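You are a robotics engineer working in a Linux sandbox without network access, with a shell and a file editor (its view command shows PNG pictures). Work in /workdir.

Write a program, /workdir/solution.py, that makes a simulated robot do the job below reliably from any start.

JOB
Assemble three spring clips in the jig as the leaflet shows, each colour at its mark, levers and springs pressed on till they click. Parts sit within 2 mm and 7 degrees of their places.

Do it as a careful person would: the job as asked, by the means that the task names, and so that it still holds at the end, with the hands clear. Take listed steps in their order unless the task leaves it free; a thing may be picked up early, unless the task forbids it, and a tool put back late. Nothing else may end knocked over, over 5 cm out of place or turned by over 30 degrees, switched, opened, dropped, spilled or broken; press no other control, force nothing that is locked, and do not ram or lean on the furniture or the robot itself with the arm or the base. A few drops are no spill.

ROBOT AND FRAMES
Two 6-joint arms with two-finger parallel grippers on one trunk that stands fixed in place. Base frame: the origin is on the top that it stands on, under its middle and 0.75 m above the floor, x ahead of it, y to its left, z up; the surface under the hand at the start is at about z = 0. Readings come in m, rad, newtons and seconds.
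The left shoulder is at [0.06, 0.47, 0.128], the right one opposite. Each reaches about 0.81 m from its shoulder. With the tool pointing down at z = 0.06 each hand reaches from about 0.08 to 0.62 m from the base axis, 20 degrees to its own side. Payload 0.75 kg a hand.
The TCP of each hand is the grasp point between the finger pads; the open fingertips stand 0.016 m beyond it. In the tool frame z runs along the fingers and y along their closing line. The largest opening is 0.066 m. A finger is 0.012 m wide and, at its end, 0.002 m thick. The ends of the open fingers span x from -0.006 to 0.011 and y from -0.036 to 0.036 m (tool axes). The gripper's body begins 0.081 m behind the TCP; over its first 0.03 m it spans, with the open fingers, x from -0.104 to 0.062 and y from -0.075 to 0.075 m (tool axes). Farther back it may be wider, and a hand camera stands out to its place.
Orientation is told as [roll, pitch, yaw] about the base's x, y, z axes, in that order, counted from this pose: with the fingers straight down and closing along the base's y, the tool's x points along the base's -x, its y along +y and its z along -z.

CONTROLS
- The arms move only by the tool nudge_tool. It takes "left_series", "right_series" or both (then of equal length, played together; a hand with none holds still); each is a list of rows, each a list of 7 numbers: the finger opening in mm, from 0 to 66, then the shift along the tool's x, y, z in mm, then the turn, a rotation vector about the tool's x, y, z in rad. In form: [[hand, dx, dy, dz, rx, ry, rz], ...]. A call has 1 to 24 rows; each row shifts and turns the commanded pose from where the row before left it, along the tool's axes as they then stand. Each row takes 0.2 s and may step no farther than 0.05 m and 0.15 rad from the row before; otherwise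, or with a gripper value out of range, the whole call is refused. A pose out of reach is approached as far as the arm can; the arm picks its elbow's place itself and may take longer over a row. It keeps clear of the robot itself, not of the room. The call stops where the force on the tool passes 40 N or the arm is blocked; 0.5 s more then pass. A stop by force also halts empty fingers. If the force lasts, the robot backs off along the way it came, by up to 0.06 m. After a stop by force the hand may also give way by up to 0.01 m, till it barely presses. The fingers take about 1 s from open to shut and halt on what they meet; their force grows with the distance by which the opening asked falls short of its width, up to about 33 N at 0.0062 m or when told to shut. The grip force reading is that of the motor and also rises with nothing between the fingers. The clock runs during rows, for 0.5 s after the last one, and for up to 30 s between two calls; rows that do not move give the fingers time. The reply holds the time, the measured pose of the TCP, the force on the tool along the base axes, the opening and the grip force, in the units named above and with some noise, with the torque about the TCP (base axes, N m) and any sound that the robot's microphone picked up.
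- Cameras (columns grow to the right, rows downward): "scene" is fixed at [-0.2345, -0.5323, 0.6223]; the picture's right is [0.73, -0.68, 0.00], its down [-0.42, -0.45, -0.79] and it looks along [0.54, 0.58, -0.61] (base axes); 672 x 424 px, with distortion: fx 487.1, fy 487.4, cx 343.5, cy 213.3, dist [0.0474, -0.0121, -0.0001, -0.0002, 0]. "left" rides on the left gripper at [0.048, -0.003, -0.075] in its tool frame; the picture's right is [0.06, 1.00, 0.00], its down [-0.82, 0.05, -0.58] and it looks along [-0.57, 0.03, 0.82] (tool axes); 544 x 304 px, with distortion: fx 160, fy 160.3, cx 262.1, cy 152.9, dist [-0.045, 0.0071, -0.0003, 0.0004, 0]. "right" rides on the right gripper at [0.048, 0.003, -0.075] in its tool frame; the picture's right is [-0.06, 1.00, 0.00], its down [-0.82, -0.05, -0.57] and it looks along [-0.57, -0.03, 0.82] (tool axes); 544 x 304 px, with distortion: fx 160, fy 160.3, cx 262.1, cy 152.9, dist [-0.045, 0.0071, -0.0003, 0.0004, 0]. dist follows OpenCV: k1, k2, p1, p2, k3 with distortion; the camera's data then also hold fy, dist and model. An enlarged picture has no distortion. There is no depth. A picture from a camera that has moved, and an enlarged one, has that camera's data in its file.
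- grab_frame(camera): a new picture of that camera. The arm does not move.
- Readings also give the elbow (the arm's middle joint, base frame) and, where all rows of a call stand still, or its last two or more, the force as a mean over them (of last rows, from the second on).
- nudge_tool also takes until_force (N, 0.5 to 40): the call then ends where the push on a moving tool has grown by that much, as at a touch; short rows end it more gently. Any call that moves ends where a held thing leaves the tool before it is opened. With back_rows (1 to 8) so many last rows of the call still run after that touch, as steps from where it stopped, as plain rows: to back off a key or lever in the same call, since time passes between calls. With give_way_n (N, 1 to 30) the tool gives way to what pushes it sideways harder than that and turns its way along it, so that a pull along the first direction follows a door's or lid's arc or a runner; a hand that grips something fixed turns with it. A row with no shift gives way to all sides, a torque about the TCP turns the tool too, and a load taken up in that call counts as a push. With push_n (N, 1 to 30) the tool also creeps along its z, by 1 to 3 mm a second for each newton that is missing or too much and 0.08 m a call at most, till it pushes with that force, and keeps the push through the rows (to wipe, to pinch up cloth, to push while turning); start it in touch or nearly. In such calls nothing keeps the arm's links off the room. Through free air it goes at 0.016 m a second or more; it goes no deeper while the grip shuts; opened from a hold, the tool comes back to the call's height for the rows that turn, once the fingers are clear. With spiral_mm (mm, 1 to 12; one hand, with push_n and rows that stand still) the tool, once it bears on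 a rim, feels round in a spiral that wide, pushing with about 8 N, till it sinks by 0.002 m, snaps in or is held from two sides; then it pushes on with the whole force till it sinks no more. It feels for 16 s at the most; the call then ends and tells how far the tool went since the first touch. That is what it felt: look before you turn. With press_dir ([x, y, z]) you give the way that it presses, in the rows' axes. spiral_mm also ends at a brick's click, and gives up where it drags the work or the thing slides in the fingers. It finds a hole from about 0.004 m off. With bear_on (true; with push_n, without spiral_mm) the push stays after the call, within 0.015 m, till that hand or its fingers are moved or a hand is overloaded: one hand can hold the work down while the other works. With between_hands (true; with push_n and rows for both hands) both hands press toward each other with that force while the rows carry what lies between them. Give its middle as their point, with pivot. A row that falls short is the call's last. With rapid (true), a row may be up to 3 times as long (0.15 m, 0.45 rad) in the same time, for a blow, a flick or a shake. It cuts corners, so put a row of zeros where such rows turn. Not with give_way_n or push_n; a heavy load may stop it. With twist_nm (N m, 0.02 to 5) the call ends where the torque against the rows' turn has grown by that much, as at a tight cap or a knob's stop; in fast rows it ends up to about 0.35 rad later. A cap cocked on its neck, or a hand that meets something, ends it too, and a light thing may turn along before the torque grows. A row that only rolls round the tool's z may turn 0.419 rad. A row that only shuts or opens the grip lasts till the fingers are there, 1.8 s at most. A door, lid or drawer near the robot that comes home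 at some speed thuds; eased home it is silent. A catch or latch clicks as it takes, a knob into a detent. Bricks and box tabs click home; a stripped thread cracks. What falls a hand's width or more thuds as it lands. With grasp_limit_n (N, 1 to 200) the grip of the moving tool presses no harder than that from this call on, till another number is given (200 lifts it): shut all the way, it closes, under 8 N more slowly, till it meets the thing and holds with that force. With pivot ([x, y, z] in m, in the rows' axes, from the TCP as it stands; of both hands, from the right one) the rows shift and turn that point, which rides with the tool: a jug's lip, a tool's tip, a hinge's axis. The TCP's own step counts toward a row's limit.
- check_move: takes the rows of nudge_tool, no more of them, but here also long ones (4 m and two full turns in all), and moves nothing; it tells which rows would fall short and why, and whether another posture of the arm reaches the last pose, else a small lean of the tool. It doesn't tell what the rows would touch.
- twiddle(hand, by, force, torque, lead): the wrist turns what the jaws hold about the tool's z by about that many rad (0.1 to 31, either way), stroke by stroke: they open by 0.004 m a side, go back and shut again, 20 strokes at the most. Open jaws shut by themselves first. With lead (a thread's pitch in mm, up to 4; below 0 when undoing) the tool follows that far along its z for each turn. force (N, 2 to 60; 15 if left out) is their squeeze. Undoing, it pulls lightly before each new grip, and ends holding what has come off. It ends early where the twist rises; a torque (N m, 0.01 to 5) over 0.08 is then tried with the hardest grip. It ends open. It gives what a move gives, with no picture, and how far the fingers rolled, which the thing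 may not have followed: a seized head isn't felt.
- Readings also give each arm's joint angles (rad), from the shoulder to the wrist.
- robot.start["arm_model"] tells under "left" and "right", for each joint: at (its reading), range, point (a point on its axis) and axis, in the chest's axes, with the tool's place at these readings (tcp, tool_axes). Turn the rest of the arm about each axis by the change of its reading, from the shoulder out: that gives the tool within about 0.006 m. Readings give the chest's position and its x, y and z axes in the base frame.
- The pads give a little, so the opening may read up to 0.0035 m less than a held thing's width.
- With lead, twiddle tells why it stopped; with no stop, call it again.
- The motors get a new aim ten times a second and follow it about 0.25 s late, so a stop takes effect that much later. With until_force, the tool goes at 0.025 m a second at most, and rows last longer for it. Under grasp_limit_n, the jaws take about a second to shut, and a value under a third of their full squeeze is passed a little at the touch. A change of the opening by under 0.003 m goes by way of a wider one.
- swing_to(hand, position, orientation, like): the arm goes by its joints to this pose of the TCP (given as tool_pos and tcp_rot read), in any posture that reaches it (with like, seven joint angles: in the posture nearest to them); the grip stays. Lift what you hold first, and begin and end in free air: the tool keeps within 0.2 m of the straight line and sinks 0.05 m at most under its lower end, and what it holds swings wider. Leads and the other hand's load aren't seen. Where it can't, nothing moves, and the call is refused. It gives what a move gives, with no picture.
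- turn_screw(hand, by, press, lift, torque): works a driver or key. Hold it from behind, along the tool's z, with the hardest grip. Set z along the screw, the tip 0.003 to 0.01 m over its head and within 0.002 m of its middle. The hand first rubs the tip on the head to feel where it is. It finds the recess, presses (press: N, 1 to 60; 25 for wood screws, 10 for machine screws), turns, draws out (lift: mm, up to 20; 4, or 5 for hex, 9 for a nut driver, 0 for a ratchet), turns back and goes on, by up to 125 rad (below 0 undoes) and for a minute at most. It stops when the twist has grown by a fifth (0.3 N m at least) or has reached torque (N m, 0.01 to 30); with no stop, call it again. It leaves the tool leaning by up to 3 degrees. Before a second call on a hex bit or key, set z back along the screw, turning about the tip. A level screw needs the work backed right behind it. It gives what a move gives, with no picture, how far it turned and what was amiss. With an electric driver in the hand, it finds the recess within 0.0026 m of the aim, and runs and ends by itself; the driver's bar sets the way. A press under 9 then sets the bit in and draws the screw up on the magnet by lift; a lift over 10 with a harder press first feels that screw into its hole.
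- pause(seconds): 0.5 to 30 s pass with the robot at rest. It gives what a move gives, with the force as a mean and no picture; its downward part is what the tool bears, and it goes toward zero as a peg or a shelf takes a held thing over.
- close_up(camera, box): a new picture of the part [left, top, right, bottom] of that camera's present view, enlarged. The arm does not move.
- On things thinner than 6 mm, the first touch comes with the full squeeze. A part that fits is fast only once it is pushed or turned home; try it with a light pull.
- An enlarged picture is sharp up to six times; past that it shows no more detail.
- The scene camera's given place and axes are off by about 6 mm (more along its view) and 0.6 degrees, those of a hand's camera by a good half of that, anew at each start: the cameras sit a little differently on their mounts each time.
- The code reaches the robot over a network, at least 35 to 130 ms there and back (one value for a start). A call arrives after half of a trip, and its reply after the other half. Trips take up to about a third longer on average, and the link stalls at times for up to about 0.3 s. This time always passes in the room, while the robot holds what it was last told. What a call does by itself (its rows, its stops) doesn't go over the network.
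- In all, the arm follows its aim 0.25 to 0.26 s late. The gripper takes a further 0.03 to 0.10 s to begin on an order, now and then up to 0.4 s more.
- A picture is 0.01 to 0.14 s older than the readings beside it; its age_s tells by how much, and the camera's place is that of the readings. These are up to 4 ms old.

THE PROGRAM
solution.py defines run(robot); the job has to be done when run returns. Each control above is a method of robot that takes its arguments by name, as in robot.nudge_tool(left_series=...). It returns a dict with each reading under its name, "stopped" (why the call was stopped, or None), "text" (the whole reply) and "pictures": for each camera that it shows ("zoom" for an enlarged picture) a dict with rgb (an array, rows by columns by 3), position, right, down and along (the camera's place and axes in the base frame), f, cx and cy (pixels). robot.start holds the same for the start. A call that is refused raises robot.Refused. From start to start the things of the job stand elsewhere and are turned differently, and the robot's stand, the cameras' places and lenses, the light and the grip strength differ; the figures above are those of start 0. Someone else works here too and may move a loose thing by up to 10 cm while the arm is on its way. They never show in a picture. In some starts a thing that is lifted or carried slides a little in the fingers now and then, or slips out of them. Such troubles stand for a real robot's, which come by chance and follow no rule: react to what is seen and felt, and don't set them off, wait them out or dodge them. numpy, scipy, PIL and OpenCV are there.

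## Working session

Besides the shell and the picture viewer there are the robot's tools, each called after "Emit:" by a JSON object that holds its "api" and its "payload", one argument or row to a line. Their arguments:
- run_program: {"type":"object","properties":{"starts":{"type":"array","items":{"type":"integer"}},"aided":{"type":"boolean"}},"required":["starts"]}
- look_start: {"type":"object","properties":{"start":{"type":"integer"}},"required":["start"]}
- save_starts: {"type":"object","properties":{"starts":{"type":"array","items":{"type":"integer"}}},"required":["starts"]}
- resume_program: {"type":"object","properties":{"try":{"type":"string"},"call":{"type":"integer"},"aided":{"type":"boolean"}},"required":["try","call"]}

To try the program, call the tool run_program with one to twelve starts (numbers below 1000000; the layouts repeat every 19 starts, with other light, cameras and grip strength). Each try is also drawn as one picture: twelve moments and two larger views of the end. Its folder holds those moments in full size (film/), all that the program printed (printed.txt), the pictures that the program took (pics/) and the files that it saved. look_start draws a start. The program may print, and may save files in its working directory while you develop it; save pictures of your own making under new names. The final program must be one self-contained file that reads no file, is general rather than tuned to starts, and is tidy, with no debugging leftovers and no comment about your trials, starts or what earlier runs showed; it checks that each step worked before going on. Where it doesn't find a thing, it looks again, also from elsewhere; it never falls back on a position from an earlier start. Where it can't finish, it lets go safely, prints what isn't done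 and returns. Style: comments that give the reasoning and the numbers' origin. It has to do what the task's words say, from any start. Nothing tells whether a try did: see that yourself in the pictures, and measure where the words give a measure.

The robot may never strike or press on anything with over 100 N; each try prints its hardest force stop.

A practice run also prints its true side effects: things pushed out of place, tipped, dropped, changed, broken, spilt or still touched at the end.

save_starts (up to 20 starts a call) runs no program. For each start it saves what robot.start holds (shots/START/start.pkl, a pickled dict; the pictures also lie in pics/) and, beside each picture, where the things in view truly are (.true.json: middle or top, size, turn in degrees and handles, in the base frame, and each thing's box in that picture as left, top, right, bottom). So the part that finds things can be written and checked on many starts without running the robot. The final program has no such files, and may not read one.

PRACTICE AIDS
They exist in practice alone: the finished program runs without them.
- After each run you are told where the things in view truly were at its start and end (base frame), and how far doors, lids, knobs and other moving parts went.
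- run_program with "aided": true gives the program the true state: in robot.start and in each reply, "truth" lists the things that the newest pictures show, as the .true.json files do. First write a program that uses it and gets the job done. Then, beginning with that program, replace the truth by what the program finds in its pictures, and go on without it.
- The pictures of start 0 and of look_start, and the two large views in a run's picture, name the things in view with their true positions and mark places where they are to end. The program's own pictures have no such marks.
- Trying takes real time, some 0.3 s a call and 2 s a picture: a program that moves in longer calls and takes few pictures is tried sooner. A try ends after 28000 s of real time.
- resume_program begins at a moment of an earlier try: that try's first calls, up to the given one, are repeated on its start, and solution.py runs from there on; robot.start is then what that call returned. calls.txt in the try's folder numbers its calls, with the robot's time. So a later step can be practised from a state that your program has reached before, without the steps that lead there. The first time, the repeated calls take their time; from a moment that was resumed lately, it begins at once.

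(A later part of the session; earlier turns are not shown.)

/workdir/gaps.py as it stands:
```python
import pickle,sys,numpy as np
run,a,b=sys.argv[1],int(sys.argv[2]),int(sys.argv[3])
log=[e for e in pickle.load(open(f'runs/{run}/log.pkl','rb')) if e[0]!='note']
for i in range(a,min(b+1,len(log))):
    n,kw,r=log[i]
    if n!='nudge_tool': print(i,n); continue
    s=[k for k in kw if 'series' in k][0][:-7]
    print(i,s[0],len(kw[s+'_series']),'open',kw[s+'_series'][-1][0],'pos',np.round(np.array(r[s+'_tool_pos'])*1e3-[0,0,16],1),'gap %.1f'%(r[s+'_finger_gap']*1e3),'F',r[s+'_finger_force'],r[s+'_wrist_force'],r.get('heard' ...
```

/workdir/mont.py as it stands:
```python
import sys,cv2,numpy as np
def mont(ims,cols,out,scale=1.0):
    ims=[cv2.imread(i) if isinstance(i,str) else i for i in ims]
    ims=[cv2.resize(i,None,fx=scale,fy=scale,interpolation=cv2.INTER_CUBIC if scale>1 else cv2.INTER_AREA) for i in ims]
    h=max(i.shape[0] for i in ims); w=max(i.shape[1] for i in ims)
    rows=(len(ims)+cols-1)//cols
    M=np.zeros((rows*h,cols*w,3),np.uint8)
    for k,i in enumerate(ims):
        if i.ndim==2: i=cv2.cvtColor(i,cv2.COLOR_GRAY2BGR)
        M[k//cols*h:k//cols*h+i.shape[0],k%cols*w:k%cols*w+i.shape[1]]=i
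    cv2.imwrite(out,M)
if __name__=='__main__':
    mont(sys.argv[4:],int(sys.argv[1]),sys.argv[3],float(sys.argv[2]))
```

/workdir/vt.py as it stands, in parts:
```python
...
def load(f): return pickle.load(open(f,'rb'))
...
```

```bash
cd /workdir && for s in 1 2 3 6 13 18; do echo == $s; grep -E "TROUBLE|RESULT|held|FAILED" runs/023_start$s/say.txt; done
```

```text
== 1
[32 39s] held (5.41 0.00 -0.39 | 0.0 0.2 0.0) 21.80
[46 57s] RESULT base 0 False (0.10 -0.42 -0.19 | -0.3 -0.8 0.1)
[56 68s] held (5.62 0.00 0.08 | 0.0 0.1 0.0) 21.80
[86 104s] RESULT base 2 False (-0.29 0.44 0.17 | -0.5 -0.2 -0.0)
[103 127s] held (5.57 0.00 -0.44 | 0.0 -0.2 0.0) 21.80
[118 149s] RESULT base 1 False (-0.03 0.30 -0.66 | -0.4 -0.3 0.0)
[129 164s] held (1.65 -0.00 -1.05 | 0.0 -0.0 0.0) 27.00
[163 220s] RESULT red lever 0 True (0.17 0.87 -0.49 | -0.6 -0.6 0.1)
[174 239s] held (1.06 0.00 -1.06 | 0.0 -0.2 0.0) 27.40
[191 265s] RESULT blue lever 2 True (0.92 0.04 -0.42 | -0.1 -0.6 -0.2)
[205 284s] held (2.14 -0.00 -1.10 | 0.0 -0.6 0.0) 27.00
[226 317s] RESULT yellow lever 1 True (0.04 0.17 0.09 | -0.3 0.0 -0.1)
[252 356s] held (2.15 -0.00 -5.48 | 0.0 -0.3 0.0) 11.80
[295 436s] RESULT spring 0 True (-0.05 0.05 0.26 | 0.3 -0.7 0.2)
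[316 472s] held (1.11 -0.00 -5.35 | 0.0 0.2 0.0) 11.80
[344 517s] RESULT spring 2 True (-1.45 -0.98 1.41 | 0.1 -0.4 -0.0)
[386 591s] held (2.18 0.00 -5.32 | 0.0 0.3 0.0) 11.80
[456 747s] TROUBLE the nest does not show as it should
[474 772s] held (0.54 0.00 -4.96 | -0.0 0.4 0.0) 11.80
[537 867s] RESULT spring 1 True (-0.39 -0.95 1.62 | -0.6 -2.1 0.2)
== 2
[36 46s] held (5.54 -0.00 -0.32 | 0.0 0.2 0.0) 21.80
[49 59s] RESULT base 0 False (0.05 -0.45 -0.43 | -0.0 -1.2 -0.0)
[70 88s] held (5.61 -0.00 -0.85 | 0.0 -0.1 0.0) 21.80
[105 142s] RESULT base 2 False (0.09 0.39 -1.06 | 0.5 -0.4 0.1)
[123 165s] held (5.85 -0.00 -0.01 | 0.0 0.2 0.0) 21.80
[138 183s] RESULT base 1 False (0.01 0.38 -0.82 | -0.6 -0.4 -0.1)
[153 204s] held (1.59 -0.00 -0.92 | 0.0 -0.1 0.0) 27.10
[176 235s] RESULT red lever 0 True (-0.09 0.46 -0.52 | -0.2 -0.4 -0.3)
[187 254s] held (1.76 -0.00 -0.11 | 0.0 -0.4 0.0) 27.10
[213 286s] RESULT blue lever 2 True (0.34 0.07 -0.56 | 0.3 -0.6 -0.2)
[226 304s] held (2.89 -0.00 -0.13 | -0.0 0.4 0.0) 26.90
[268 379s] RESULT yellow lever 1 True (0.03 0.10 0.02 | -0.1 -0.1 0.3)
[314 470s] held (1.14 0.00 -5.28 | 0.0 -0.2 0.0) 12.00
[371 556s] RESULT spring 0 True (-0.10 -0.20 0.27 | -0.6 -0.7 0.4)
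[389 590s] held (1.37 -0.00 -5.03 | 0.0 -0.3 0.0) 12.00
[447 693s] RESULT spring 2 True (-0.03 -0.05 0.26 | -0.1 -0.8 -0.6)
[454 706s] TROUBLE the spring is no longer where it was
[481 753s] held (0.69 -0.00 -5.17 | 0.0 -0.1 0.0) 12.00
[614 992s] RESULT spring 1 True (-0.76 -0.14 1.94 | -1.4 -0.8 -0.4)
== 3
[32 40s] held (5.95 0.00 0.17 | -0.0 0.2 0.0) 21.80
[48 61s] RESULT base 0 False (-0.05 -0.10 -0.79 | -0.5 -0.2 -0.1)
[67 90s] held (5.17 -0.00 -0.79 | 0.0 0.3 0.0) 21.80
[81 112s] RESULT base 2 False (0.22 0.54 -1.40 | 0.3 -0.7 0.1)
[95 132s] held (6.25 0.00 -0.29 | 0.0 -0.2 0.0) 21.80
[113 154s] RESULT base 1 False (0.51 0.49 -0.69 | -0.6 -1.6 0.1)
[124 168s] held (1.43 -0.00 -0.38 | 0.0 -0.4 0.0) 27.10
[163 224s] RESULT red lever 0 True (0.19 0.03 -0.32 | -0.5 -0.2 0.2)
[184 257s] held (2.56 0.00 -0.25 | 0.0 -0.3 0.0) 26.90
[220 324s] RESULT blue lever 2 True (-0.01 -0.06 -0.43 | 0.5 -0.5 0.1)
[230 335s] held (2.42 0.00 -1.11 | 0.0 -0.2 0.0) 27.10
[245 356s] RESULT yellow lever 1 True (-0.07 -0.39 -0.07 | -0.1 -0.2 0.1)
[262 380s] held (2.08 -0.00 -4.53 | 0.0 -0.2 0.0) 12.00
[282 405s] RESULT spring 0 True (-0.10 0.55 0.09 | 0.8 -0.6 -3.2)
[293 422s] held (2.43 0.00 -5.31 | 0.0 -0.1 0.0) 12.00
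[329 478s] RESULT spring 2 True (0.08 0.07 0.01 | 0.4 -1.0 0.5)
[351 512s] held (2.30 0.00 -5.13 | 0.0 -0.4 0.0) 12.00
[374 544s] RESULT spring 1 True (-0.87 -0.08 0.59 | 0.2 -2.7 0.8)
== 6
[33 42s] held (5.31 0.00 -0.14 | 0.0 0.1 0.0) 21.80
[52 67s] RESULT base 0 False (-0.21 -0.31 -0.10 | -0.2 -0.3 -0.1)
[76 110s] held (5.41 0.00 -1.01 | 0.0 -0.0 0.0) 21.80
[125 179s] RESULT base 2 False (0.02 -0.39 -0.54 | 0.2 -0.6 -0.3)
[155 226s] held (5.43 0.00 -0.53 | 0.0 0.3 0.0) 21.80
[211 310s] RESULT base 1 False (0.34 -0.29 -0.01 | -0.3 -0.7 -0.1)
[234 346s] held (2.49 0.00 -0.56 | 0.0 -0.2 0.0) 26.90
[282 435s] RESULT red lever 0 True (-0.15 -0.24 -0.39 | -0.2 -0.2 -0.1)
[310 480s] held (2.00 -0.00 -0.05 | 0.0 -0.1 0.0) 27.20
[332 515s] RESULT blue lever 2 True (0.05 0.80 -0.55 | 0.6 -0.4 0.1)
[358 543s] held (2.40 -0.00 -0.83 | 0.0 -0.1 0.0) 26.90
[375 570s] RESULT yellow lever 1 True (-0.50 -0.24 -0.09 | -0.1 -0.0 0.1)
[396 603s] held (1.39 0.00 -5.29 | 0.0 0.1 0.0) 11.90
[430 656s] RESULT spring 0 True (-0.01 0.55 0.10 | -1.9 -0.5 2.2)
[447 682s] held (0.65 -0.00 -4.94 | 0.0 -0.2 0.0) 11.90
[485 744s] RESULT spring 2 True (-0.15 -0.86 -0.07 | 0.3 -0.6 3.7)
[504 775s] held (1.30 -0.00 -4.73 | 0.0 -0.1 0.0) 11.90
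[516 796s] TROUBLE the nest does not show as it should
[528 816s] TROUBLE the spring is no longer where it was
[539 838s] TROUBLE the spring is no longer where it was
[572 881s] TROUBLE no spring is to be seen
[603 922s] TROUBLE no spring is to be seen
[638 966s] TROUBLE no spring is to be seen
[643 971s] FAILED gave up
== 13
[48 68s] held (5.06 0.00 -0.28 | 0.0 -0.2 0.0) 21.80
[64 94s] RESULT base 0 False (-0.03 -0.51 -0.55 | -0.4 -0.5 -0.0)
[75 106s] held (4.84 0.00 -0.49 | -0.0 0.3 0.0) 21.80
[88 120s] RESULT base 2 False (0.09 0.52 -1.12 | 0.0 -0.4 0.3)
[98 132s] held (4.85 -0.00 -0.74 | -0.0 0.2 0.0) 21.80
[112 149s] RESULT base 1 False (0.51 -0.36 -0.50 | -0.3 -1.1 0.3)
[125 168s] held (2.76 0.00 -0.69 | 0.0 -0.2 0.0) 26.90
[166 227s] RESULT red lever 0 True (0.24 0.01 -0.25 | -0.3 -0.4 0.2)
[178 248s] held (2.80 -0.00 -0.23 | 0.0 0.0 0.0) 26.90
[217 317s] RESULT blue lever 2 True (-0.35 -0.02 -0.13 | -0.2 -0.4 -0.5)
[229 334s] held (2.25 -0.00 -0.30 | 0.0 -0.1 0.0) 26.90
[264 397s] RESULT yellow lever 1 True (-0.04 0.65 0.26 | -0.1 -0.0 -0.6)
[304 474s] held (1.13 0.00 -5.49 | 0.0 -0.3 0.0) 11.90
[342 524s] RESULT spring 0 True (0.01 0.04 0.03 | 0.2 -0.6 -0.0)
[385 599s] held (1.66 0.00 -5.44 | 0.0 -0.1 0.0) 11.90
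[419 656s] RESULT spring 2 True (-0.13 -0.05 0.25 | 0.4 -0.3 -0.8)
[445 699s] held (1.62 0.00 -5.44 | 0.0 -0.1 0.0) 11.90
[464 727s] RESULT spring 1 True (-0.46 0.06 0.91 | 0.6 -0.6 0.5)
== 18
[35 47s] held (5.46 -0.00 -0.95 | -0.0 0.3 0.0) 21.90
[72 96s] RESULT base 0 False (0.00 0.45 -0.66 | -0.3 -0.5 0.0)
[77 105s] TROUBLE the base is no longer where it was
[100 137s] held (5.44 0.00 -0.86 | 0.0 0.1 0.0) 21.90
[115 159s] RESULT base 2 False (0.15 0.48 -1.27 | 0.0 -0.6 0.1)
[125 171s] held (6.08 -0.00 -0.57 | 0.0 -0.1 0.0) 21.90
[137 184s] RESULT base 1 False (-0.07 0.16 -0.48 | -0.2 -0.4 0.2)
[150 201s] held (0.98 0.00 -0.01 | 0.0 0.2 0.0) 27.40
[213 316s] RESULT red lever 0 True (0.27 -0.83 -0.48 | -0.3 -0.3 -0.8)
[225 337s] held (1.20 -0.00 0.04 | 0.0 -0.1 0.0) 27.40
[243 364s] RESULT blue lever 2 True (0.31 0.01 -0.64 | 0.4 -0.5 -0.3)
[248 376s] TROUBLE the yellow lever is no longer where it was
[267 402s] held (1.83 0.00 -0.18 | 0.0 -0.2 0.0) 27.20
[287 433s] RESULT yellow lever 1 True (0.41 0.28 -0.14 | -0.0 0.0 -0.3)
[298 449s] held (2.19 0.00 -5.22 | -0.0 0.3 0.0) 12.00
[322 482s] RESULT spring 0 True (-0.32 0.45 0.07 | -1.7 -0.6 2.7)
[336 506s] held (0.66 -0.00 -5.36 | 0.0 -0.1 0.0) 12.00
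[365 548s] RESULT spring 2 True (-0.15 -0.70 -0.17 | 1.4 -0.7 0.7)
[380 573s] held (1.15 -0.00 -4.25 | -0.0 0.0 0.0) 12.00
[421 641s] RESULT spring 1 True (-0.02 -0.66 0.63 | 1.2 -2.1 -2.9)
```

```bash
cd /workdir && sed -n 84,104p runs/023_start0/say.txt; python3 gaps.py 023_start0 136 168; sed -n 157,183p runs/023_start4/say.txt;  python3 gaps.py 023_start4 230 262
```

```text
[133 191s]   fit lever 0.99 (-0.65 -0.08 -31.18 | 0.2 -0.4 0.1)
[135 192s]   fit lever 0.99 (0.34 0.52 -7.28 | 0.4 -0.2 -0.0)
[139 200s]   settle True 4 calls 8s [-1.6  0.8 -6.9] -> [-0.06 -0.68  0.01  2.01  1.6   2.48] habit [-0. -0.]
[140 200s]   fit lever 0.98 (1.38 -0.07 -0.17 | 0.2 -0.0 0.1)
[142 203s] held (1.38 -0.00 -0.17 | 0.0 0.0 0.0) 27.00
[144 207s]   fit lever 0.43 (8.70 -2.60 -0.67 | 1.6 -1.5 -5.9)
[144 207s]   jig 0.76 (240.25 -0.49 17.66 | 0.3 -0.1 -1.1)
[144 207s]   fit base 0.76 (-4.31 4.30 -28.07 | 0.7 -0.1 1.0)
[144 207s] part in seat (17.27 -6.79 22.07 | 0.9 -1.5 -6.9)
[146 212s]   settle True 2 calls 5s [-17.5   5.8 -12.5] -> [ 0.01 -1.11 -0.14  4.25 -4.02  0.96] habit [-1.  1.]
[147 212s]   fit lever 0.98 (12.26 -1.93 -2.13 | -0.8 7.4 -12.1)
[147 212s]   jig 0.79 (242.46 -0.24 17.25 | 0.1 0.3 0.6)
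[147 212s]   fit base 0.77 (13.79 -3.33 -16.04 | 1.8 -1.4 -5.9)
[147 212s] part in seat (3.01 1.67 8.49 | -2.7 8.5 -6.4)
[149 216s]   settle True 2 calls 4s [-3.2 -2.9 -1. ] -> [-0.18  0.03 -0.5   9.84 -3.41  0.6 ] habit [-1.  1.]
[150 216s]   fit lever 0.94 (12.24 -1.92 -2.09 | -0.8 7.5 -12.0)
[150 216s]   jig 0.69 (242.15 1.46 20.09 | 0.3 0.2 0.5)
[150 216s]   fit base 0.78 (15.11 -0.50 -14.61 | 0.1 7.2 -12.1)
[150 216s] part in seat (0.29 -1.97 6.70 | -0.8 0.2 0.1)
[165 251s]   settle True 15 calls 35s [-0.3  2.2  0.6] -> [ 0.35  0.1   0.24  0.55 -3.28 -1.21] habit [0. 1.]
[166 252s] TROUBLE the red lever is not between the fingers
136 r 2 open 39.8 pos [ 155.2 -249.9   14.2] gap 40.0 F 0.1 [1.5, 1.5, 4.5]  
137 r 9 open 39.8 pos [ 155.1 -249.5   14.2] gap 40.0 F 0.0 [0.9, 1.6, -2.2]  
138 r 9 open 39.8 pos [ 155.2 -249.4   14.4] gap 40.0 F 0.1 [0.2, 2.6, -2.2]  
139 r 9 open 39.8 pos [ 155.1 -249.3   14.9] gap 40.0 F 0.1 [0.1, 2.4, -2.5]  
140 close_up
141 r 5 open 0.0 pos [ 155.2 -249.3   14.9] gap 27.0 F 33.3 [0.5, 1.9, 0.2]  
142 r 2 open 0.0 pos [ 154.7 -250.6   34.4] gap 27.0 F 33.1 [-0.4, -0.7, -6.2]  
143 r 16 open 0.0 pos [244.3  58.6  46.5] gap 24.5 F 32.4 [-2.5, -9.4, -0.4]  
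144 close_up
145 r 2 open 0.0 pos [227.   64.6  30.8] gap 24.5 F 32.9 [-4.8, -15.7, -1.1]  
146 r 9 open 0.0 pos [227.1  65.7  33.7] gap 24.5 F 32.8 [-0.1, -3.0, -3.3]  
147 close_up
148 r 3 open 0.0 pos [221.5  62.9  35.1] gap 24.5 F 33.3 [3.9, 15.2, -0.5]  
149 r 9 open 0.0 pos [221.7  61.9  32.9] gap 24.5 F 33.0 [-0.6, -4.4, 0.5]  
150 close_up
151 r 2 open 0.0 pos [220.4  63.7  34.7] gap 24.5 F 32.7 [2.4, 14.1, -0.3]  
152 r 9 open 0.0 pos [220.8  63.6  32. ] gap 24.5 F 32.5 [1.0, 3.4, 1.3]  
153 r 9 open 0.0 pos [221.7  63.3  33.9] gap 24.5 F 33.3 [-0.7, -2.6, -4.4]  
154 r 9 open 0.0 pos [221.7  63.1  34.1] gap 24.5 F 33.4 [-1.3, -2.3, -0.2]  
155 r 9 open 0.0 pos [221.7  64.3  33.1] gap 24.5 F 32.7 [1.1, 4.7, 3.0]  
156 r 9 open 0.0 pos [221.5  63.6  34.3] gap 24.5 F 32.6 [1.4, 7.8, -2.0]  
157 r 9 open 0.0 pos [220.9  63.   32.9] gap 24.5 F 33.1 [1.3, 3.7, 1.8]  
158 r 9 open 0.0 pos [220.9  63.1  32.7] gap 24.5 F 33.6 [-1.5, -5.4, -0.5]  
159 r 9 open 0.0 pos [220.9  63.1  32.9] gap 24.5 F 33.1 [-0.4, -3.0, -1.3]  
160 r 9 open 0.0 pos [221.1  62.9  33.2] gap 23.4 F 33.0 [-2.1, -9.9, -0.7]  
161 r 9 open 0.0 pos [221.2  63.1  33.3] gap 23.4 F 32.7 [-1.2, -7.1, -0.3]  
162 r 9 open 0.0 pos [221.2  63.   33.9] gap 23.4 F 33.7 [-2.0, -11.4, -1.4]  
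163 r 9 open 0.0 pos [221.2  64.   33.2] gap 23.4 F 32.8 [0.7, 2.5, 1.7]  
164 r 9 open 0.0 pos [220.9  62.9  33.5] gap 23.4 F 32.6 [1.5, 4.6, -0.5]  
165 r 9 open 0.0 pos [221.   63.4  33.1] gap 23.4 F 32.8 [0.3, 0.6, 1.4]  
166 r 2 open 0.0 pos [221.1  62.6  29.9] gap 23.4 F 33.5 [-0.7, -4.1, 2.5]  
167 r 2 open 0.0 pos [220.5  62.4  44.7] gap 23.4 F 33.1 [-0.9, -3.0, -5.1]  
168 r 9 open 0.0 pos [123.1  -1.5  10.8] gap 23.4 F 33.2 [-0.7, 2.1, 3.1]  
[225 329s] located yellow lever right (275.12 -357.90 15.78 | 0.0 0.0 -3.5)
[227 331s]   fit lever 0.89 (0.00 -1.52 -32.15 | 0.4 -0.1 -0.2)
[229 332s]   fit lever 0.96 (1.42 -0.92 -11.39 | 0.1 0.0 -0.1)
[233 341s]   settle True 4 calls 8s [ -0.6  -0.9 -11. ] -> [ 0.26 -0.8  -0.12  2.54 -1.26 -1.73] habit [ 2. -2.]
[234 341s]   fit lever 0.93 (1.92 -0.47 -0.83 | 0.2 -0.3 -0.1)
[236 344s] held (1.92 -0.00 -0.83 | 0.0 -0.2 0.0) 23.90
[238 348s]   fit lever 0.96 (8.72 -1.41 -1.29 | 0.1 -0.5 -8.8)
[238 348s]   jig 0.73 (287.12 -50.52 18.39 | -0.1 -0.3 0.3)
[238 348s]   fit base 0.68 (6.13 1.01 -28.30 | 0.1 -0.3 -0.1)
[238 348s] part in seat (7.09 -2.38 21.60 | 0.0 -0.2 -8.7)
[240 353s]   settle True 2 calls 6s [ -7.    1.3 -12.2] -> [-0.69 -0.71  0.5   2.48 -1.45  1.69] habit [-1. -2.]
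[241 353s]   fit lever 0.94 (8.75 -1.37 -1.29 | -0.2 -0.6 -8.8)
[241 353s]   jig 0.70 (286.92 -49.95 18.34 | -0.0 0.3 0.2)
[241 353s]   fit base 0.91 (12.05 -1.89 -16.00 | 0.3 -0.1 -8.6)
[241 353s] part in seat (1.04 0.09 9.32 | -0.5 -0.4 -0.2)
[243 357s]   settle True 2 calls 4s [-0.9  0.1 -1.9] -> [-0.22  0.07  0.07 -0.69 -1.42 -4.12] habit [-1. -2.]
[245 358s]   fit lever 0.94 (8.78 -1.37 -1.29 | -0.2 -0.7 -8.7)
[245 358s]   jig 0.67 (286.94 -49.77 17.93 | 0.0 0.0 0.2)
[245 358s]   fit base 0.70 (12.60 -1.99 -11.42 | -0.0 -0.8 -9.0)
[245 358s] part in seat (0.62 0.02 4.78 | -0.2 0.2 0.3)
[247 360s]   fit lever 0.96 (8.79 -1.37 -1.33 | -0.3 -0.7 -8.7)
[247 360s]   jig 0.68 (286.86 -49.52 17.92 | 0.0 0.1 0.3)
[247 360s]   fit base 0.85 (12.48 -3.34 -13.98 | -0.1 -0.9 -8.8)
[247 360s] part in seat (0.60 1.36 7.31 | -0.2 0.2 0.1)
[258 387s]   settle True 11 calls 27s [-0.5 -1.1  0.1] -> [ 0.06 -0.05 -0.34 -1.43 -1.19 -3.05] habit [-2. -2.]
[259 388s] TROUBLE the yellow lever is not between the fingers
[262 393s]   settle True 1 calls 1s [-0.5  0.1 -8.7] -> [-1.01 -0.57 -0.55 -1.81  2.34  0.92] habit [-0. -3.]
230 r 2 open 39.8 pos [ 271.8 -355.7   16.4] gap 40.0 F 0.1 [0.8, -0.2, 4.6]  
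231 r 9 open 39.8 pos [ 271.6 -355.8   16. ] gap 40.0 F 0.0 [-1.5, -1.6, 1.1]  
232 r 9 open 39.8 pos [ 271.5 -355.9   15.9] gap 40.0 F 0.1 [-1.8, -0.2, 1.5]  
233 r 9 open 39.8 pos [ 271.2 -356.1   15.3] gap 40.0 F 0.0 [-3.1, -0.7, 1.5]  
234 close_up
235 r 5 open 0.0 pos [ 271.5 -355.9   15.2] gap 27.0 F 30.5 [0.8, 0.2, 0.1]  
236 r 2 open 0.0 pos [ 271.2 -356.    34. ] gap 23.9 F 29.5 [1.8, 0.8, -4.7]  
237 r 16 open 0.0 pos [280.  -51.3  46.6] gap 23.9 F 29.4 [-1.3, -3.5, 1.3]  
238 close_up
239 r 3 open 0.0 pos [274.3 -49.4  34.4] gap 23.9 F 29.8 [0.2, 1.1, 2.9]  
240 r 9 open 0.0 pos [273.8 -49.3  34. ] gap 23.9 F 29.8 [2.1, 3.5, -2.7]  
241 close_up
242 r 2 open 0.0 pos [273.8 -49.9  31.9] gap 23.9 F 30.4 [0.9, 1.1, -2.0]  
243 r 9 open 0.0 pos [273.6 -49.6  32.5] gap 23.9 F 30.0 [2.1, 2.0, -1.5]  
244 r 2 open 0.0 pos [273.6 -49.8  29.6] gap 23.9 F 29.7 [-1.3, -5.8, 3.4]  
245 close_up
246 r 2 open 0.0 pos [273.6 -48.2  32.2] gap 23.9 F 30.4 [0.8, 0.4, -4.8]  
247 close_up
248 r 9 open 0.0 pos [273.6 -47.9  32.9] gap 23.9 F 30.5 [3.5, 6.6, -1.6]  
249 r 9 open 0.0 pos [273.2 -48.4  32.8] gap 23.9 F 29.7 [-0.1, -0.2, -2.8]  
250 r 9 open 0.0 pos [273.2 -48.4  32.3] gap 23.9 F 29.5 [3.9, 4.3, 0.5]  
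251 r 9 open 0.0 pos [273.2 -48.3  32.8] gap 23.9 F 30.2 [2.5, 4.4, -2.6]  
252 r 9 open 0.0 pos [273.1 -48.5  32.9] gap 23.6 F 30.0 [1.7, 4.0, -1.1]  
253 r 9 open 0.0 pos [273.2 -48.5  32.9] gap 23.6 F 30.0 [-0.2, 0.4, -0.2]  
254 r 9 open 0.0 pos [273.1 -48.7  32.8] gap 23.6 F 30.2 [2.0, 2.3, 1.2]  
255 r 9 open 0.0 pos [273.1 -48.7  32.4] gap 23.6 F 29.8 [1.8, 3.7, 1.1]  
256 r 9 open 0.0 pos [272.6 -49.   32.6] gap 23.6 F 29.6 [0.8, 2.7, 0.3]  
257 r 9 open 0.0 pos [273.3 -48.3  32.6] gap 23.6 F 30.2 [-2.8, -3.8, -0.2]  
258 r 9 open 0.0 pos [273.2 -49.1  32.5] gap 23.6 F 29.4 [2.6, 5.0, -0.2]  
259 r 2 open 0.0 pos [273.  -49.8  29.9] gap 23.6 F 30.0 [-1.4, -5.4, 1.5]  
260 r 2 open 0.0 pos [273.1 -49.6  45.3] gap 23.6 F 29.6 [1.1, 0.0, -4.2]  
261 r 9 open 0.0 pos [172.9   0.   13. ] gap 23.6 F 30.1 [1.0, 0.4, 3.1]  
262 r 2 open 0.0 pos [173.4   0.7   4.9] gap 23.6 F 30.0 [0.3, 0.8, 3.1]  
```

```bash
cd /workdir && grep -B12 -A3 "nest does not" runs/023_start6/say.txt | head -40; grep -B12 -A3 "nest does not" runs/023_start1/say.txt; ls runs/023_start6/o51*.jpg runs/023_start1/o45*.jpg
```

```text
[507 786s] part in seat (-1.20 -1.01 27.84 | -0.2 0.2 -0.9)
[508 790s]   settle True 1 calls 4s [  1.3   1.2 -15.8] -> [ 0.41 -0.24 -0.26  0.12  1.08 -0.33] habit [-0. -1.]
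[509 790s]   fit spring 0.95 (0.23 0.12 -3.77 | 0.2 -0.4 -1.2)
[509 790s]   jig 0.76 (284.19 -52.06 20.67 | 0.1 0.0 -0.3)
[509 790s]   fit lever 0.99 (8.02 -0.43 -10.44 | -0.2 0.4 -1.0)
[509 790s] part in seat (0.58 0.38 11.53 | 0.4 -0.8 -0.2)
[510 791s]   settle True 1 calls 2s [-0.4 -0.1 -1.5] -> [ 0.19  0.35  0.04 -0.2   2.91  0.3 ] habit [ 1. -2.]
[512 792s]   fit spring 0.96 (0.57 0.08 -4.24 | 0.3 -0.8 -1.2)
[512 792s]   jig 0.69 (284.25 -51.63 21.01 | 1.1 -0.0 -0.0)
[512 792s]   fit lever 0.99 (8.93 0.91 -5.12 | 1.7 -0.4 -0.9)
[512 792s] part in seat (0.08 -0.93 5.87 | -1.4 -0.4 -0.3)
[516 796s]   jig 0.42 (283.86 -51.56 21.23 | -1.6 1.5 -0.5)
[516 796s] TROUBLE the nest does not show as it should
[523 806s]   fit spring 0.59 (78.21 -9.98 -94.33 | 0.4 0.4 -3.0)
[523 806s] located spring right (509.95 -152.00 0.08 | 0.0 0.0 -2.8)
[526 814s]   fit spring 0.46 (4.70 -6.39 -43.36 | -0.1 -0.2 9.4)
[404 630s]   fit spring 0.80 (-1.77 -0.03 -1.79 | -0.2 4.8 -0.5)
[404 630s]   jig 0.72 (277.71 -45.72 23.15 | 0.1 -0.0 0.1)
[404 630s]   fit lever 0.96 (5.42 -1.14 -12.22 | 0.3 4.5 -0.3)
[404 630s] part in seat (0.43 1.13 14.73 | -0.5 0.3 -0.3)
[429 689s]   settle False 25 calls 58s [-0.3 -0.9 -4.7] -> [-0.45 -1.57 -1.97  0.15 -3.6   0.7 ] habit [-2.  1.]
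[430 689s]   fit spring 0.82 (-1.49 -0.06 -2.18 | -0.3 4.6 -0.5)
[430 689s]   jig 0.61 (277.97 -46.25 23.07 | 0.4 -0.5 0.1)
[430 689s]   fit lever 0.89 (5.23 -2.38 -10.10 | 0.2 4.1 -0.3)
[430 689s] part in seat (1.15 2.31 12.31 | -0.6 0.5 -0.2)
[455 747s]   settle False 25 calls 58s [-1.  -2.1 -2.3] -> [ 0.03 -0.55 -1.28 -1.53  0.4   2.33] habit [-2.  3.]
[456 747s]   fit spring 0.93 (-0.08 0.04 -3.92 | 0.2 3.2 -0.1)
[456 747s]   jig 0.44 (277.94 -46.22 23.00 | -0.4 -0.2 0.2)
[456 747s] TROUBLE the nest does not show as it should
[459 753s]   settle True 1 calls 1s [-0.6  1.1 -7.2] -> [-0.32  1.17 -0.76  2.54 -1.52  4.96] habit [-2.  3.]
[466 765s]   fit spring 0.93 (3.27 -12.27 -87.34 | -0.1 0.6 0.0)
[466 765s] located spring left (177.93 -11.93 5.41 | 0.0 0.0 0.3)
runs/023_start1/o456.jpg
runs/023_start6/o512.jpg
```

```bash
cd /workdir && cat t_rec.py; cat > showcall.py <<'E'
import pickle,sys,numpy as np,cv2
from mont import mont
out=sys.argv[1]; ims=[]
for a in sys.argv[3:]:
    run,*cs=a.split(':')
    log=pickle.load(open(f'runs/{run}/log.pkl','rb'))
    for c in cs:
        r=log[int(c)][2]; p=r['pictures']; im=(p.get('zoom') or list(p.values())[0])['rgb'][:,:,::-1].copy()
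        cv2.putText(im,f'{run} {c}',(3,14),0,.45,(0,255,255)); ims.append(im)
mont(ims,int(sys.argv[2]),out,1.3)
E
python3 showcall.py v/a.png 2 023_start6:512:516 023_start1:430:456
```

```text
# replay a run with its own solution.py and store every see_jig case
import sys,runpy,pickle,os,time
run=sys.argv[1]
g=runpy.run_path(f'runs/{run}/solution.py'); G=g['say'].__globals__ if 0 else g
import types
src=open(f'runs/{run}/solution.py').read(); m=types.ModuleType('m'); sys.modules['m']=m; exec(compile(src,'s','exec'),m.__dict__)
m.DEV['file']=open(os.devnull,'w'); m.checkpoint=lambda *a,**k:None
R=m.Replay(f'runs/{run}/log.pkl'); R.log=[e for e in R.log if e[0]!='note']
cases=[]; sj=m.Job.see_jig
def see_jig(self,hand,view,k,cover,reach):
    c=dict(p=R.log[R.i][2]['pictures']['zoom'],mount=hand.mount,guess=m.inv(hand.pose)@self.jig[hand],k=k,cover=cover.faces,reach=reach,fitted=[[(p.name,T) for p,T in n] for n in self.fitted],i=R.i,run=run); cases.append(c)
    c['res']=sj(self,hand,view,k,cover,reach); return c['res']
m.Job.see_jig=see_jig
t=time.time()
try: J=m.Job(R); J.prepare(); J.work()
except Exception as e: print(run,repr(e))
print(len(cases),'cases',time.time()-t); pickle.dump(cases,open(f'runs/{run}/cases.pkl','wb'))
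```

View /workdir/v/a.png

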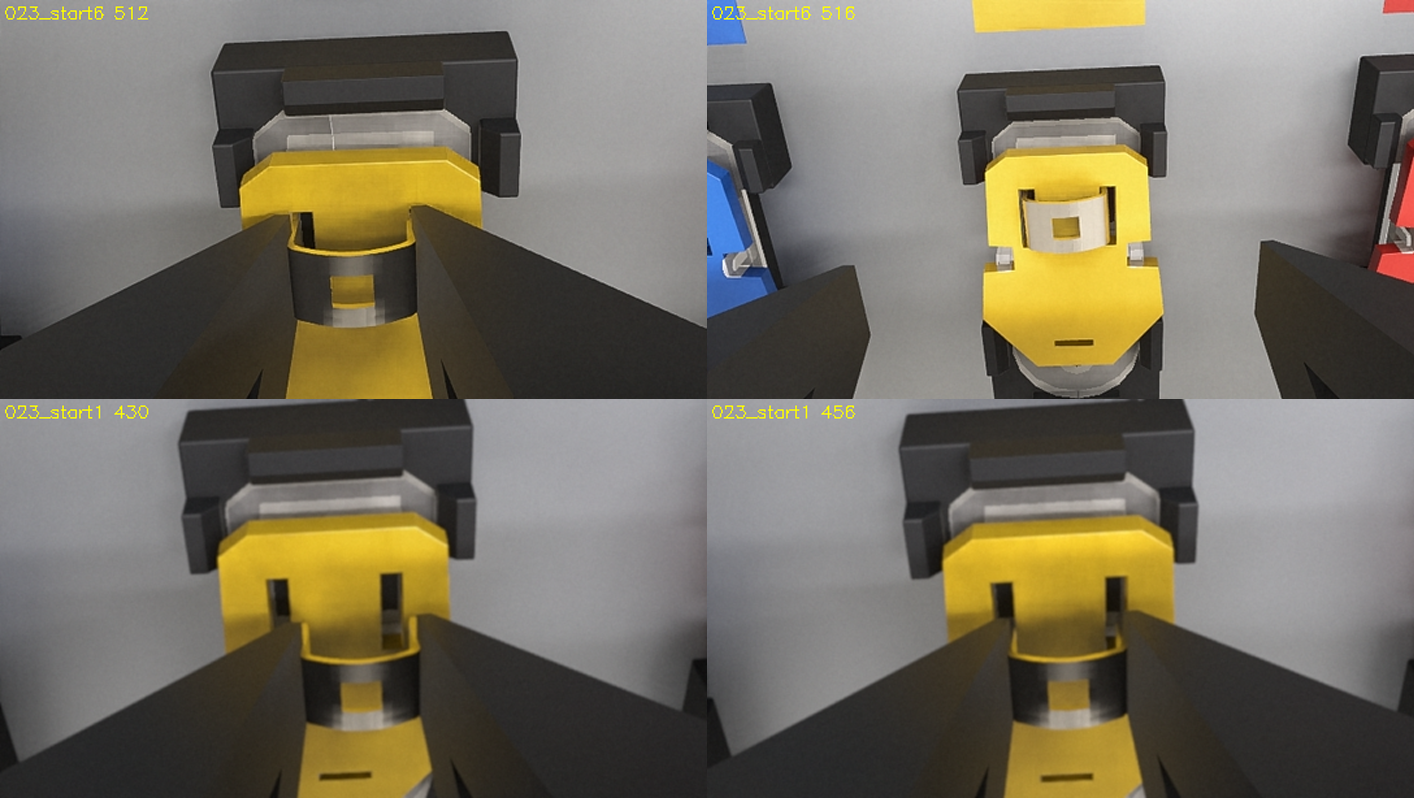

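```bash
cd /workdir && awk -F'[][ ]' '$2>=378 && $2<=404' runs/023_start1/say.txt; python3 gaps.py 023_start1 396 412; for s in 2 6 18; do echo == $s; grep -B3 -A4 "no longer" runs/023_start$s/say.txt; done
```

```text
[378 576s]   fit spring 0.77 (0.82 -0.22 -6.49 | 0.0 0.3 -0.0)
[379 579s]   settle True 1 calls 3s [ 0.6 -0.3 -1.5] -> [-1.09 -0.01 -0.37 -3.77 -2.6  -0.83] habit [-2. -2.]
[380 579s]   fit spring 0.75 (0.91 0.14 -5.96 | 0.1 0.3 -0.1)
[384 589s]   settle True 4 calls 10s [ 0.3 -0.5 -1. ] -> [-0.63  0.36 -0.31 -1.34 -4.9   4.76] habit [-4. -1.]
[386 591s] held (2.18 0.00 -5.32 | 0.0 0.3 0.0) 11.80
[389 598s]   fit spring 0.81 (2.03 -0.01 -7.34 | -0.0 0.3 -0.2)
[389 598s]   jig 0.73 (277.72 -45.24 23.83 | 0.1 0.1 -0.1)
[389 598s]   fit lever 0.89 (8.44 -0.57 -25.69 | 0.2 0.2 0.3)
[389 598s] part in seat (1.96 0.65 23.23 | -0.2 0.1 -0.4)
[398 621s]   settle True 9 calls 23s [ -1.9  -0.5 -11.2] -> [-0.34 -0.21 -1.26  5.93 -7.81  0.96] habit [-2. -1.]
[399 621s]   fit spring 0.77 (-1.32 0.01 -2.50 | 0.1 4.5 -0.4)
[399 621s]   jig 0.73 (277.97 -44.99 23.92 | 0.1 0.1 0.0)
[399 621s]   fit lever 0.92 (10.01 -0.03 -16.03 | 0.4 -0.1 0.0)
[399 621s] part in seat (-2.90 0.13 18.44 | -0.3 4.6 -0.4)
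[403 630s]   settle True 4 calls 9s [ 2.8  0.1 -6.3] -> [-0.3  -0.02 -0.78  2.17  1.21 -0.1 ] habit [-2.  0.]
[404 630s]   fit spring 0.80 (-1.77 -0.03 -1.79 | -0.2 4.8 -0.5)
[404 630s]   jig 0.72 (277.71 -45.72 23.15 | 0.1 -0.0 0.1)
[404 630s]   fit lever 0.96 (5.42 -1.14 -12.22 | 0.3 4.5 -0.3)
[404 630s] part in seat (0.43 1.13 14.73 | -0.5 0.3 -0.3)
396 r 9 open 0.0 pos [264.1 -45.3  45.3] gap 11.8 F 32.7 [-1.6, -3.0, 0.5]  
397 r 9 open 0.0 pos [264.2 -45.2  45.2] gap 11.8 F 33.2 [-1.1, -3.8, 0.1]  
398 r 9 open 0.0 pos [264.1 -45.3  44.9] gap 11.8 F 33.3 [-0.8, -0.3, 0.9]  
399 close_up
400 r 2 open 0.0 pos [266.8 -44.1  41.9] gap 11.8 F 33.0 [5.3, 8.8, -1.2]  
401 r 9 open 0.0 pos [266.7 -44.3  41.2] gap 11.8 F 32.5 [-0.3, -2.3, 0.8]  
402 r 9 open 0.0 pos [266.4 -45.   40.6] gap 11.8 F 33.7 [0.7, 1.2, 1.7]  
403 r 9 open 0.0 pos [266.2 -45.1  39.8] gap 11.8 F 32.8 [-0.3, -0.6, 1.7]  
404 close_up
405 r 2 open 0.0 pos [266.4 -44.5  38.2] gap 11.8 F 33.6 [2.9, 7.5, -0.7]  
406 r 9 open 0.0 pos [265.9 -44.4  37.7] gap 11.8 F 33.0 [0.2, -0.3, 5.0]  
407 r 2 open 0.0 pos [266.6 -44.1  37.5] gap 11.8 F 33.4 [3.3, 6.9, 7.1]  
408 r 9 open 0.0 pos [266.4 -44.9  37.7] gap 11.8 F 32.6 [-1.6, -3.3, 3.3]  
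409 r 9 open 0.0 pos [266.5 -44.7  37.7] gap 11.8 F 33.7 [-1.5, -3.2, 3.5]  
410 r 9 open 0.0 pos [266.5 -44.7  37.6] gap 11.8 F 33.2 [-1.0, -3.0, 4.0]  
411 r 9 open 0.0 pos [266.5 -44.6  37.6] gap 11.8 F 32.9 [0.2, -2.9, 4.5]  
412 r 9 open 0.0 pos [266.6 -44.5  37.6] gap 11.8 F 32.9 [-1.7, -1.6, 4.4]  
== 2
[449 696s] located spring right (527.56 -206.73 3.37 | 0.0 0.0 1.1)
[452 705s]   fit spring 0.55 (-1.91 2.99 -31.34 | 0.3 -0.2 -5.5)
[454 706s]   fit spring 0.18 (-3.71 -0.71 -13.68 | -0.1 -0.1 7.4)
[454 706s] TROUBLE the spring is no longer where it was
[462 719s]   fit spring 0.94 (53.98 0.06 -81.87 | 0.8 -0.1 86.0)
[462 719s] located spring right (527.75 -268.34 12.46 | 0.0 0.0 85.8)
[464 724s]   fit spring 1.00 (5.14 3.31 -43.94 | -0.1 -0.1 -0.4)
[466 725s]   fit spring 0.89 (2.20 -0.05 -14.54 | -0.4 -0.3 0.5)
== 6
[523 806s] located spring right (509.95 -152.00 0.08 | 0.0 0.0 -2.8)
[526 814s]   fit spring 0.46 (4.70 -6.39 -43.36 | -0.1 -0.2 9.4)
[528 816s]   fit spring 0.20 (-6.60 6.97 -15.16 | 0.1 0.2 1.3)
[528 816s] TROUBLE the spring is no longer where it was
[537 834s]   fit spring 0.52 (81.61 -1.32 -80.49 | 0.2 -0.5 90.8)
[537 834s] located spring left (539.56 127.93 13.79 | 0.0 0.0 90.8)
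[539 838s]   fit spring 0.31 (4.09 -14.51 -41.56 | 2.2 -1.8 5.1)
[539 838s] TROUBLE the spring is no longer where it was
[546 848s]   fit spring 0.32 (40.55 11.03 -90.14 | -0.4 0.2 9.5)
[572 881s] TROUBLE no spring is to be seen
[603 922s] TROUBLE no spring is to be seen
[610 930s]   fit spring 0.26 (42.30 25.60 -92.45 | -0.4 0.0 11.7)
== 18
[75 103s]   fit base 0.54 (58.16 22.69 -90.12 | 0.7 -0.2 -27.3)
[75 103s] located base right (509.95 -85.58 6.03 | 0.0 0.0 -27.9)
[77 105s]   fit base 0.09 (21.83 13.14 -33.97 | -2.9 2.0 11.4)
[77 105s] TROUBLE the base is no longer where it was
[85 117s]   fit base 0.84 (58.34 -7.99 -78.95 | 0.7 2.6 -176.8)
[85 117s] located base left (336.03 150.82 13.87 | 0.0 0.0 -176.9)
[88 126s]   fit base 0.96 (14.35 -0.83 -31.61 | 0.3 -0.1 0.0)
[90 127s]   fit base 0.93 (8.40 0.87 -8.39 | 0.3 0.1 -0.2)
--
[246 371s]   fit lever 0.54 (65.68 5.63 -102.92 | 0.1 -0.0 -88.5)
[246 371s] located yellow lever left (412.14 460.81 -8.71 | 0.0 0.0 -88.5)
[248 376s]   fit lever 0.31 (16.81 7.95 -32.89 | 0.5 -1.5 -0.8)
[248 376s] TROUBLE the yellow lever is no longer where it was
[256 389s]   fit lever 0.99 (-6.72 2.80 -79.77 | -0.1 0.0 -7.1)
[256 389s] located yellow lever right (177.44 -313.31 16.67 | 0.0 0.0 -7.1)
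[258 391s]   fit lever 0.98 (-0.56 0.39 -32.30 | 0.2 -0.4 -0.1)
[260 392s]   fit lever 0.99 (0.10 0.71 -9.94 | 0.1 -0.2 0.3)
```

```bash
cd /workdir && for f in runs/02[23]_start*/say.txt; do grep -B1 located $f | grep -v '^--' | paste - - | awk -v f=$(basename $(dirname $f)) '{print $4,$5,f,$0}' ; done | sed -E 's/\[[^]]*\] +fit [^)]*\)//' | sort -k1,1 -k2,2n | awk '{c[$1]++; if(c[$1]<=12) print}' | cut -c1-130; python3 mont.py 2 1.0 v/a.png shots/13/pics/000_scene.png shots/2/pics/000_scene.png
```

```text
base 0.54 023_start18 	[75 103s] located base right (509.95 -85.58 6.03 | 0.0 0.0 -27.9)
base 0.72 022_start5 	[24 31s] located base left (297.83 222.90 16.81 | 0.0 0.0 151.7)
base 0.75 023_start6 	[60 83s] located base left (340.33 173.79 14.43 | 0.0 0.0 -177.2)
base 0.79 022_start5 	[108 163s] located base left (321.58 265.59 17.64 | 0.0 0.0 -23.9)
base 0.80 022_start13 	[24 30s] located base left (356.24 244.96 15.34 | 0.0 0.0 156.8)
base 0.80 023_start13 	[24 30s] located base left (356.67 247.19 14.99 | 0.0 0.0 159.4)
base 0.81 022_start13 	[59 83s] located base left (348.88 196.00 15.38 | 0.0 0.0 -22.6)
base 0.81 023_start6 	[128 184s] located base left (337.74 222.55 14.91 | 0.0 0.0 7.9)
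base 0.81 023_start6 	[24 32s] located base left (353.04 126.77 16.03 | 0.0 0.0 3.2)
base 0.82 022_start5 	[65 95s] located base left (279.58 175.95 16.05 | 0.0 0.0 -27.4)
base 0.82 023_start3 	[50 65s] located base left (319.97 273.32 14.81 | 0.0 0.0 168.6)
base 0.83 023_start0 	[101 147s] located base left (260.16 282.06 16.01 | 0.0 0.0 -30.1)
lever 0.54 023_start18 	[246 371s] located yellow lever left (412.14 460.81 -8.71 | 0.0 0.0 -88.5)
lever 0.84 023_start1 	[195 270s] located yellow lever right (284.73 -303.41 18.80 | 0.0 0.0 37.4)
lever 0.87 023_start1 	[121 156s] located red lever right (266.99 -257.86 19.18 | 0.0 0.0 30.1)
lever 0.88 022_start1 	[141 202s] located red lever right (266.62 -259.03 19.15 | 0.0 0.0 27.3)
lever 0.90 022_start1 	[171 245s] located blue lever right (230.17 -224.65 19.36 | 0.0 0.0 -147.9)
lever 0.90 023_start1 	[165 223s] located blue lever right (230.54 -224.08 19.07 | 0.0 0.0 -144.0)
lever 0.91 023_start4 	[183 255s] located blue lever right (289.75 -262.02 15.31 | 0.0 0.0 175.5)
lever 0.92 023_start13 	[169 233s] located blue lever right (281.78 -159.48 16.28 | 0.0 0.0 -145.5)
lever 0.92 023_start4 	[225 329s] located yellow lever right (275.12 -357.90 15.78 | 0.0 0.0 -3.5)
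lever 0.93 023_start2 	[215 290s] located yellow lever right (354.36 -346.75 17.73 | 0.0 0.0 18.1)
lever 0.95 023_start4 	[152 213s] located red lever right (293.83 -311.18 15.76 | 0.0 0.0 -9.0)
lever 0.96 023_start13 	[115 156s] located red lever right (312.49 -195.05 15.12 | 0.0 0.0 29.8)
spring 0.52 023_start6 	[537 834s] located spring left (539.56 127.93 13.79 | 0.0 0.0 90.8)
spring 0.58 023_start2 	[449 696s] located spring right (527.56 -206.73 3.37 | 0.0 0.0 1.1)
spring 0.59 023_start1 	[346 519s] located spring right (397.08 -86.45 4.48 | 0.0 0.0 134.2)
spring 0.59 023_start6 	[523 806s] located spring right (509.95 -152.00 0.08 | 0.0 0.0 -2.8)
spring 0.63 023_start18 	[325 489s] located spring right (377.80 -93.16 3.57 | 0.0 0.0 77.3)
spring 0.69 023_start1 	[298 442s] located spring right (383.03 -280.99 3.70 | 0.0 0.0 24.5)
spring 0.71 022_start5 	[359 559s] located spring right (298.53 -181.47 9.54 | 0.0 0.0 92.5)
spring 0.73 023_start13 	[344 526s] located spring left (437.18 2.44 1.31 | 0.0 0.0 33.1)
spring 0.76 023_start3 	[285 412s] located spring right (410.25 -89.75 2.03 | 0.0 0.0 97.6)
spring 0.79 023_start1 	[229 324s] located spring left (354.80 37.85 3.11 | 0.0 0.0 28.3)
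spring 0.79 023_start3 	[331 480s] located spring right (356.36 -19.89 2.95 | 0.0 0.0 13.0)
spring 0.79 023_start6 	[377 572s] located spring right (354.90 -49.48 1.90 | 0.0 0.0 4.0)
```

View /workdir/v/a.png

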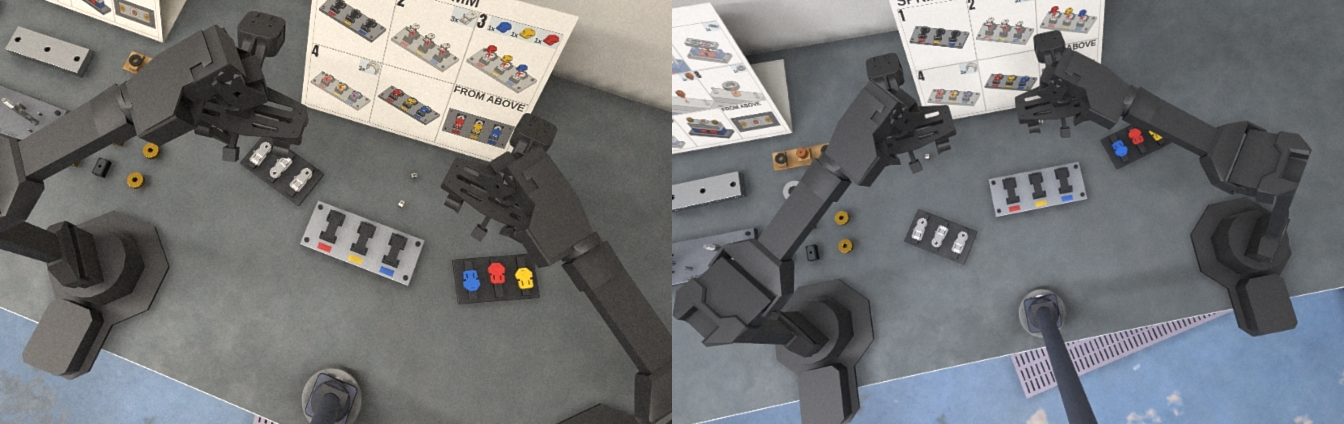

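```bash
cd /workdir && python3 mont.py 3 0.45 v/a.png runs/023_start18/o075.jpg runs/023_start18/o246.jpg runs/023_start6/o537.jpg runs/023_start2/o449.jpg runs/023_start6/o523.jpg runs/023_start1/o346.jpg runs/023_start18/o325.jpg runs/023_start1/o298.jpg runs/023_start13/o344.jpg
```

```text
(no output)
```

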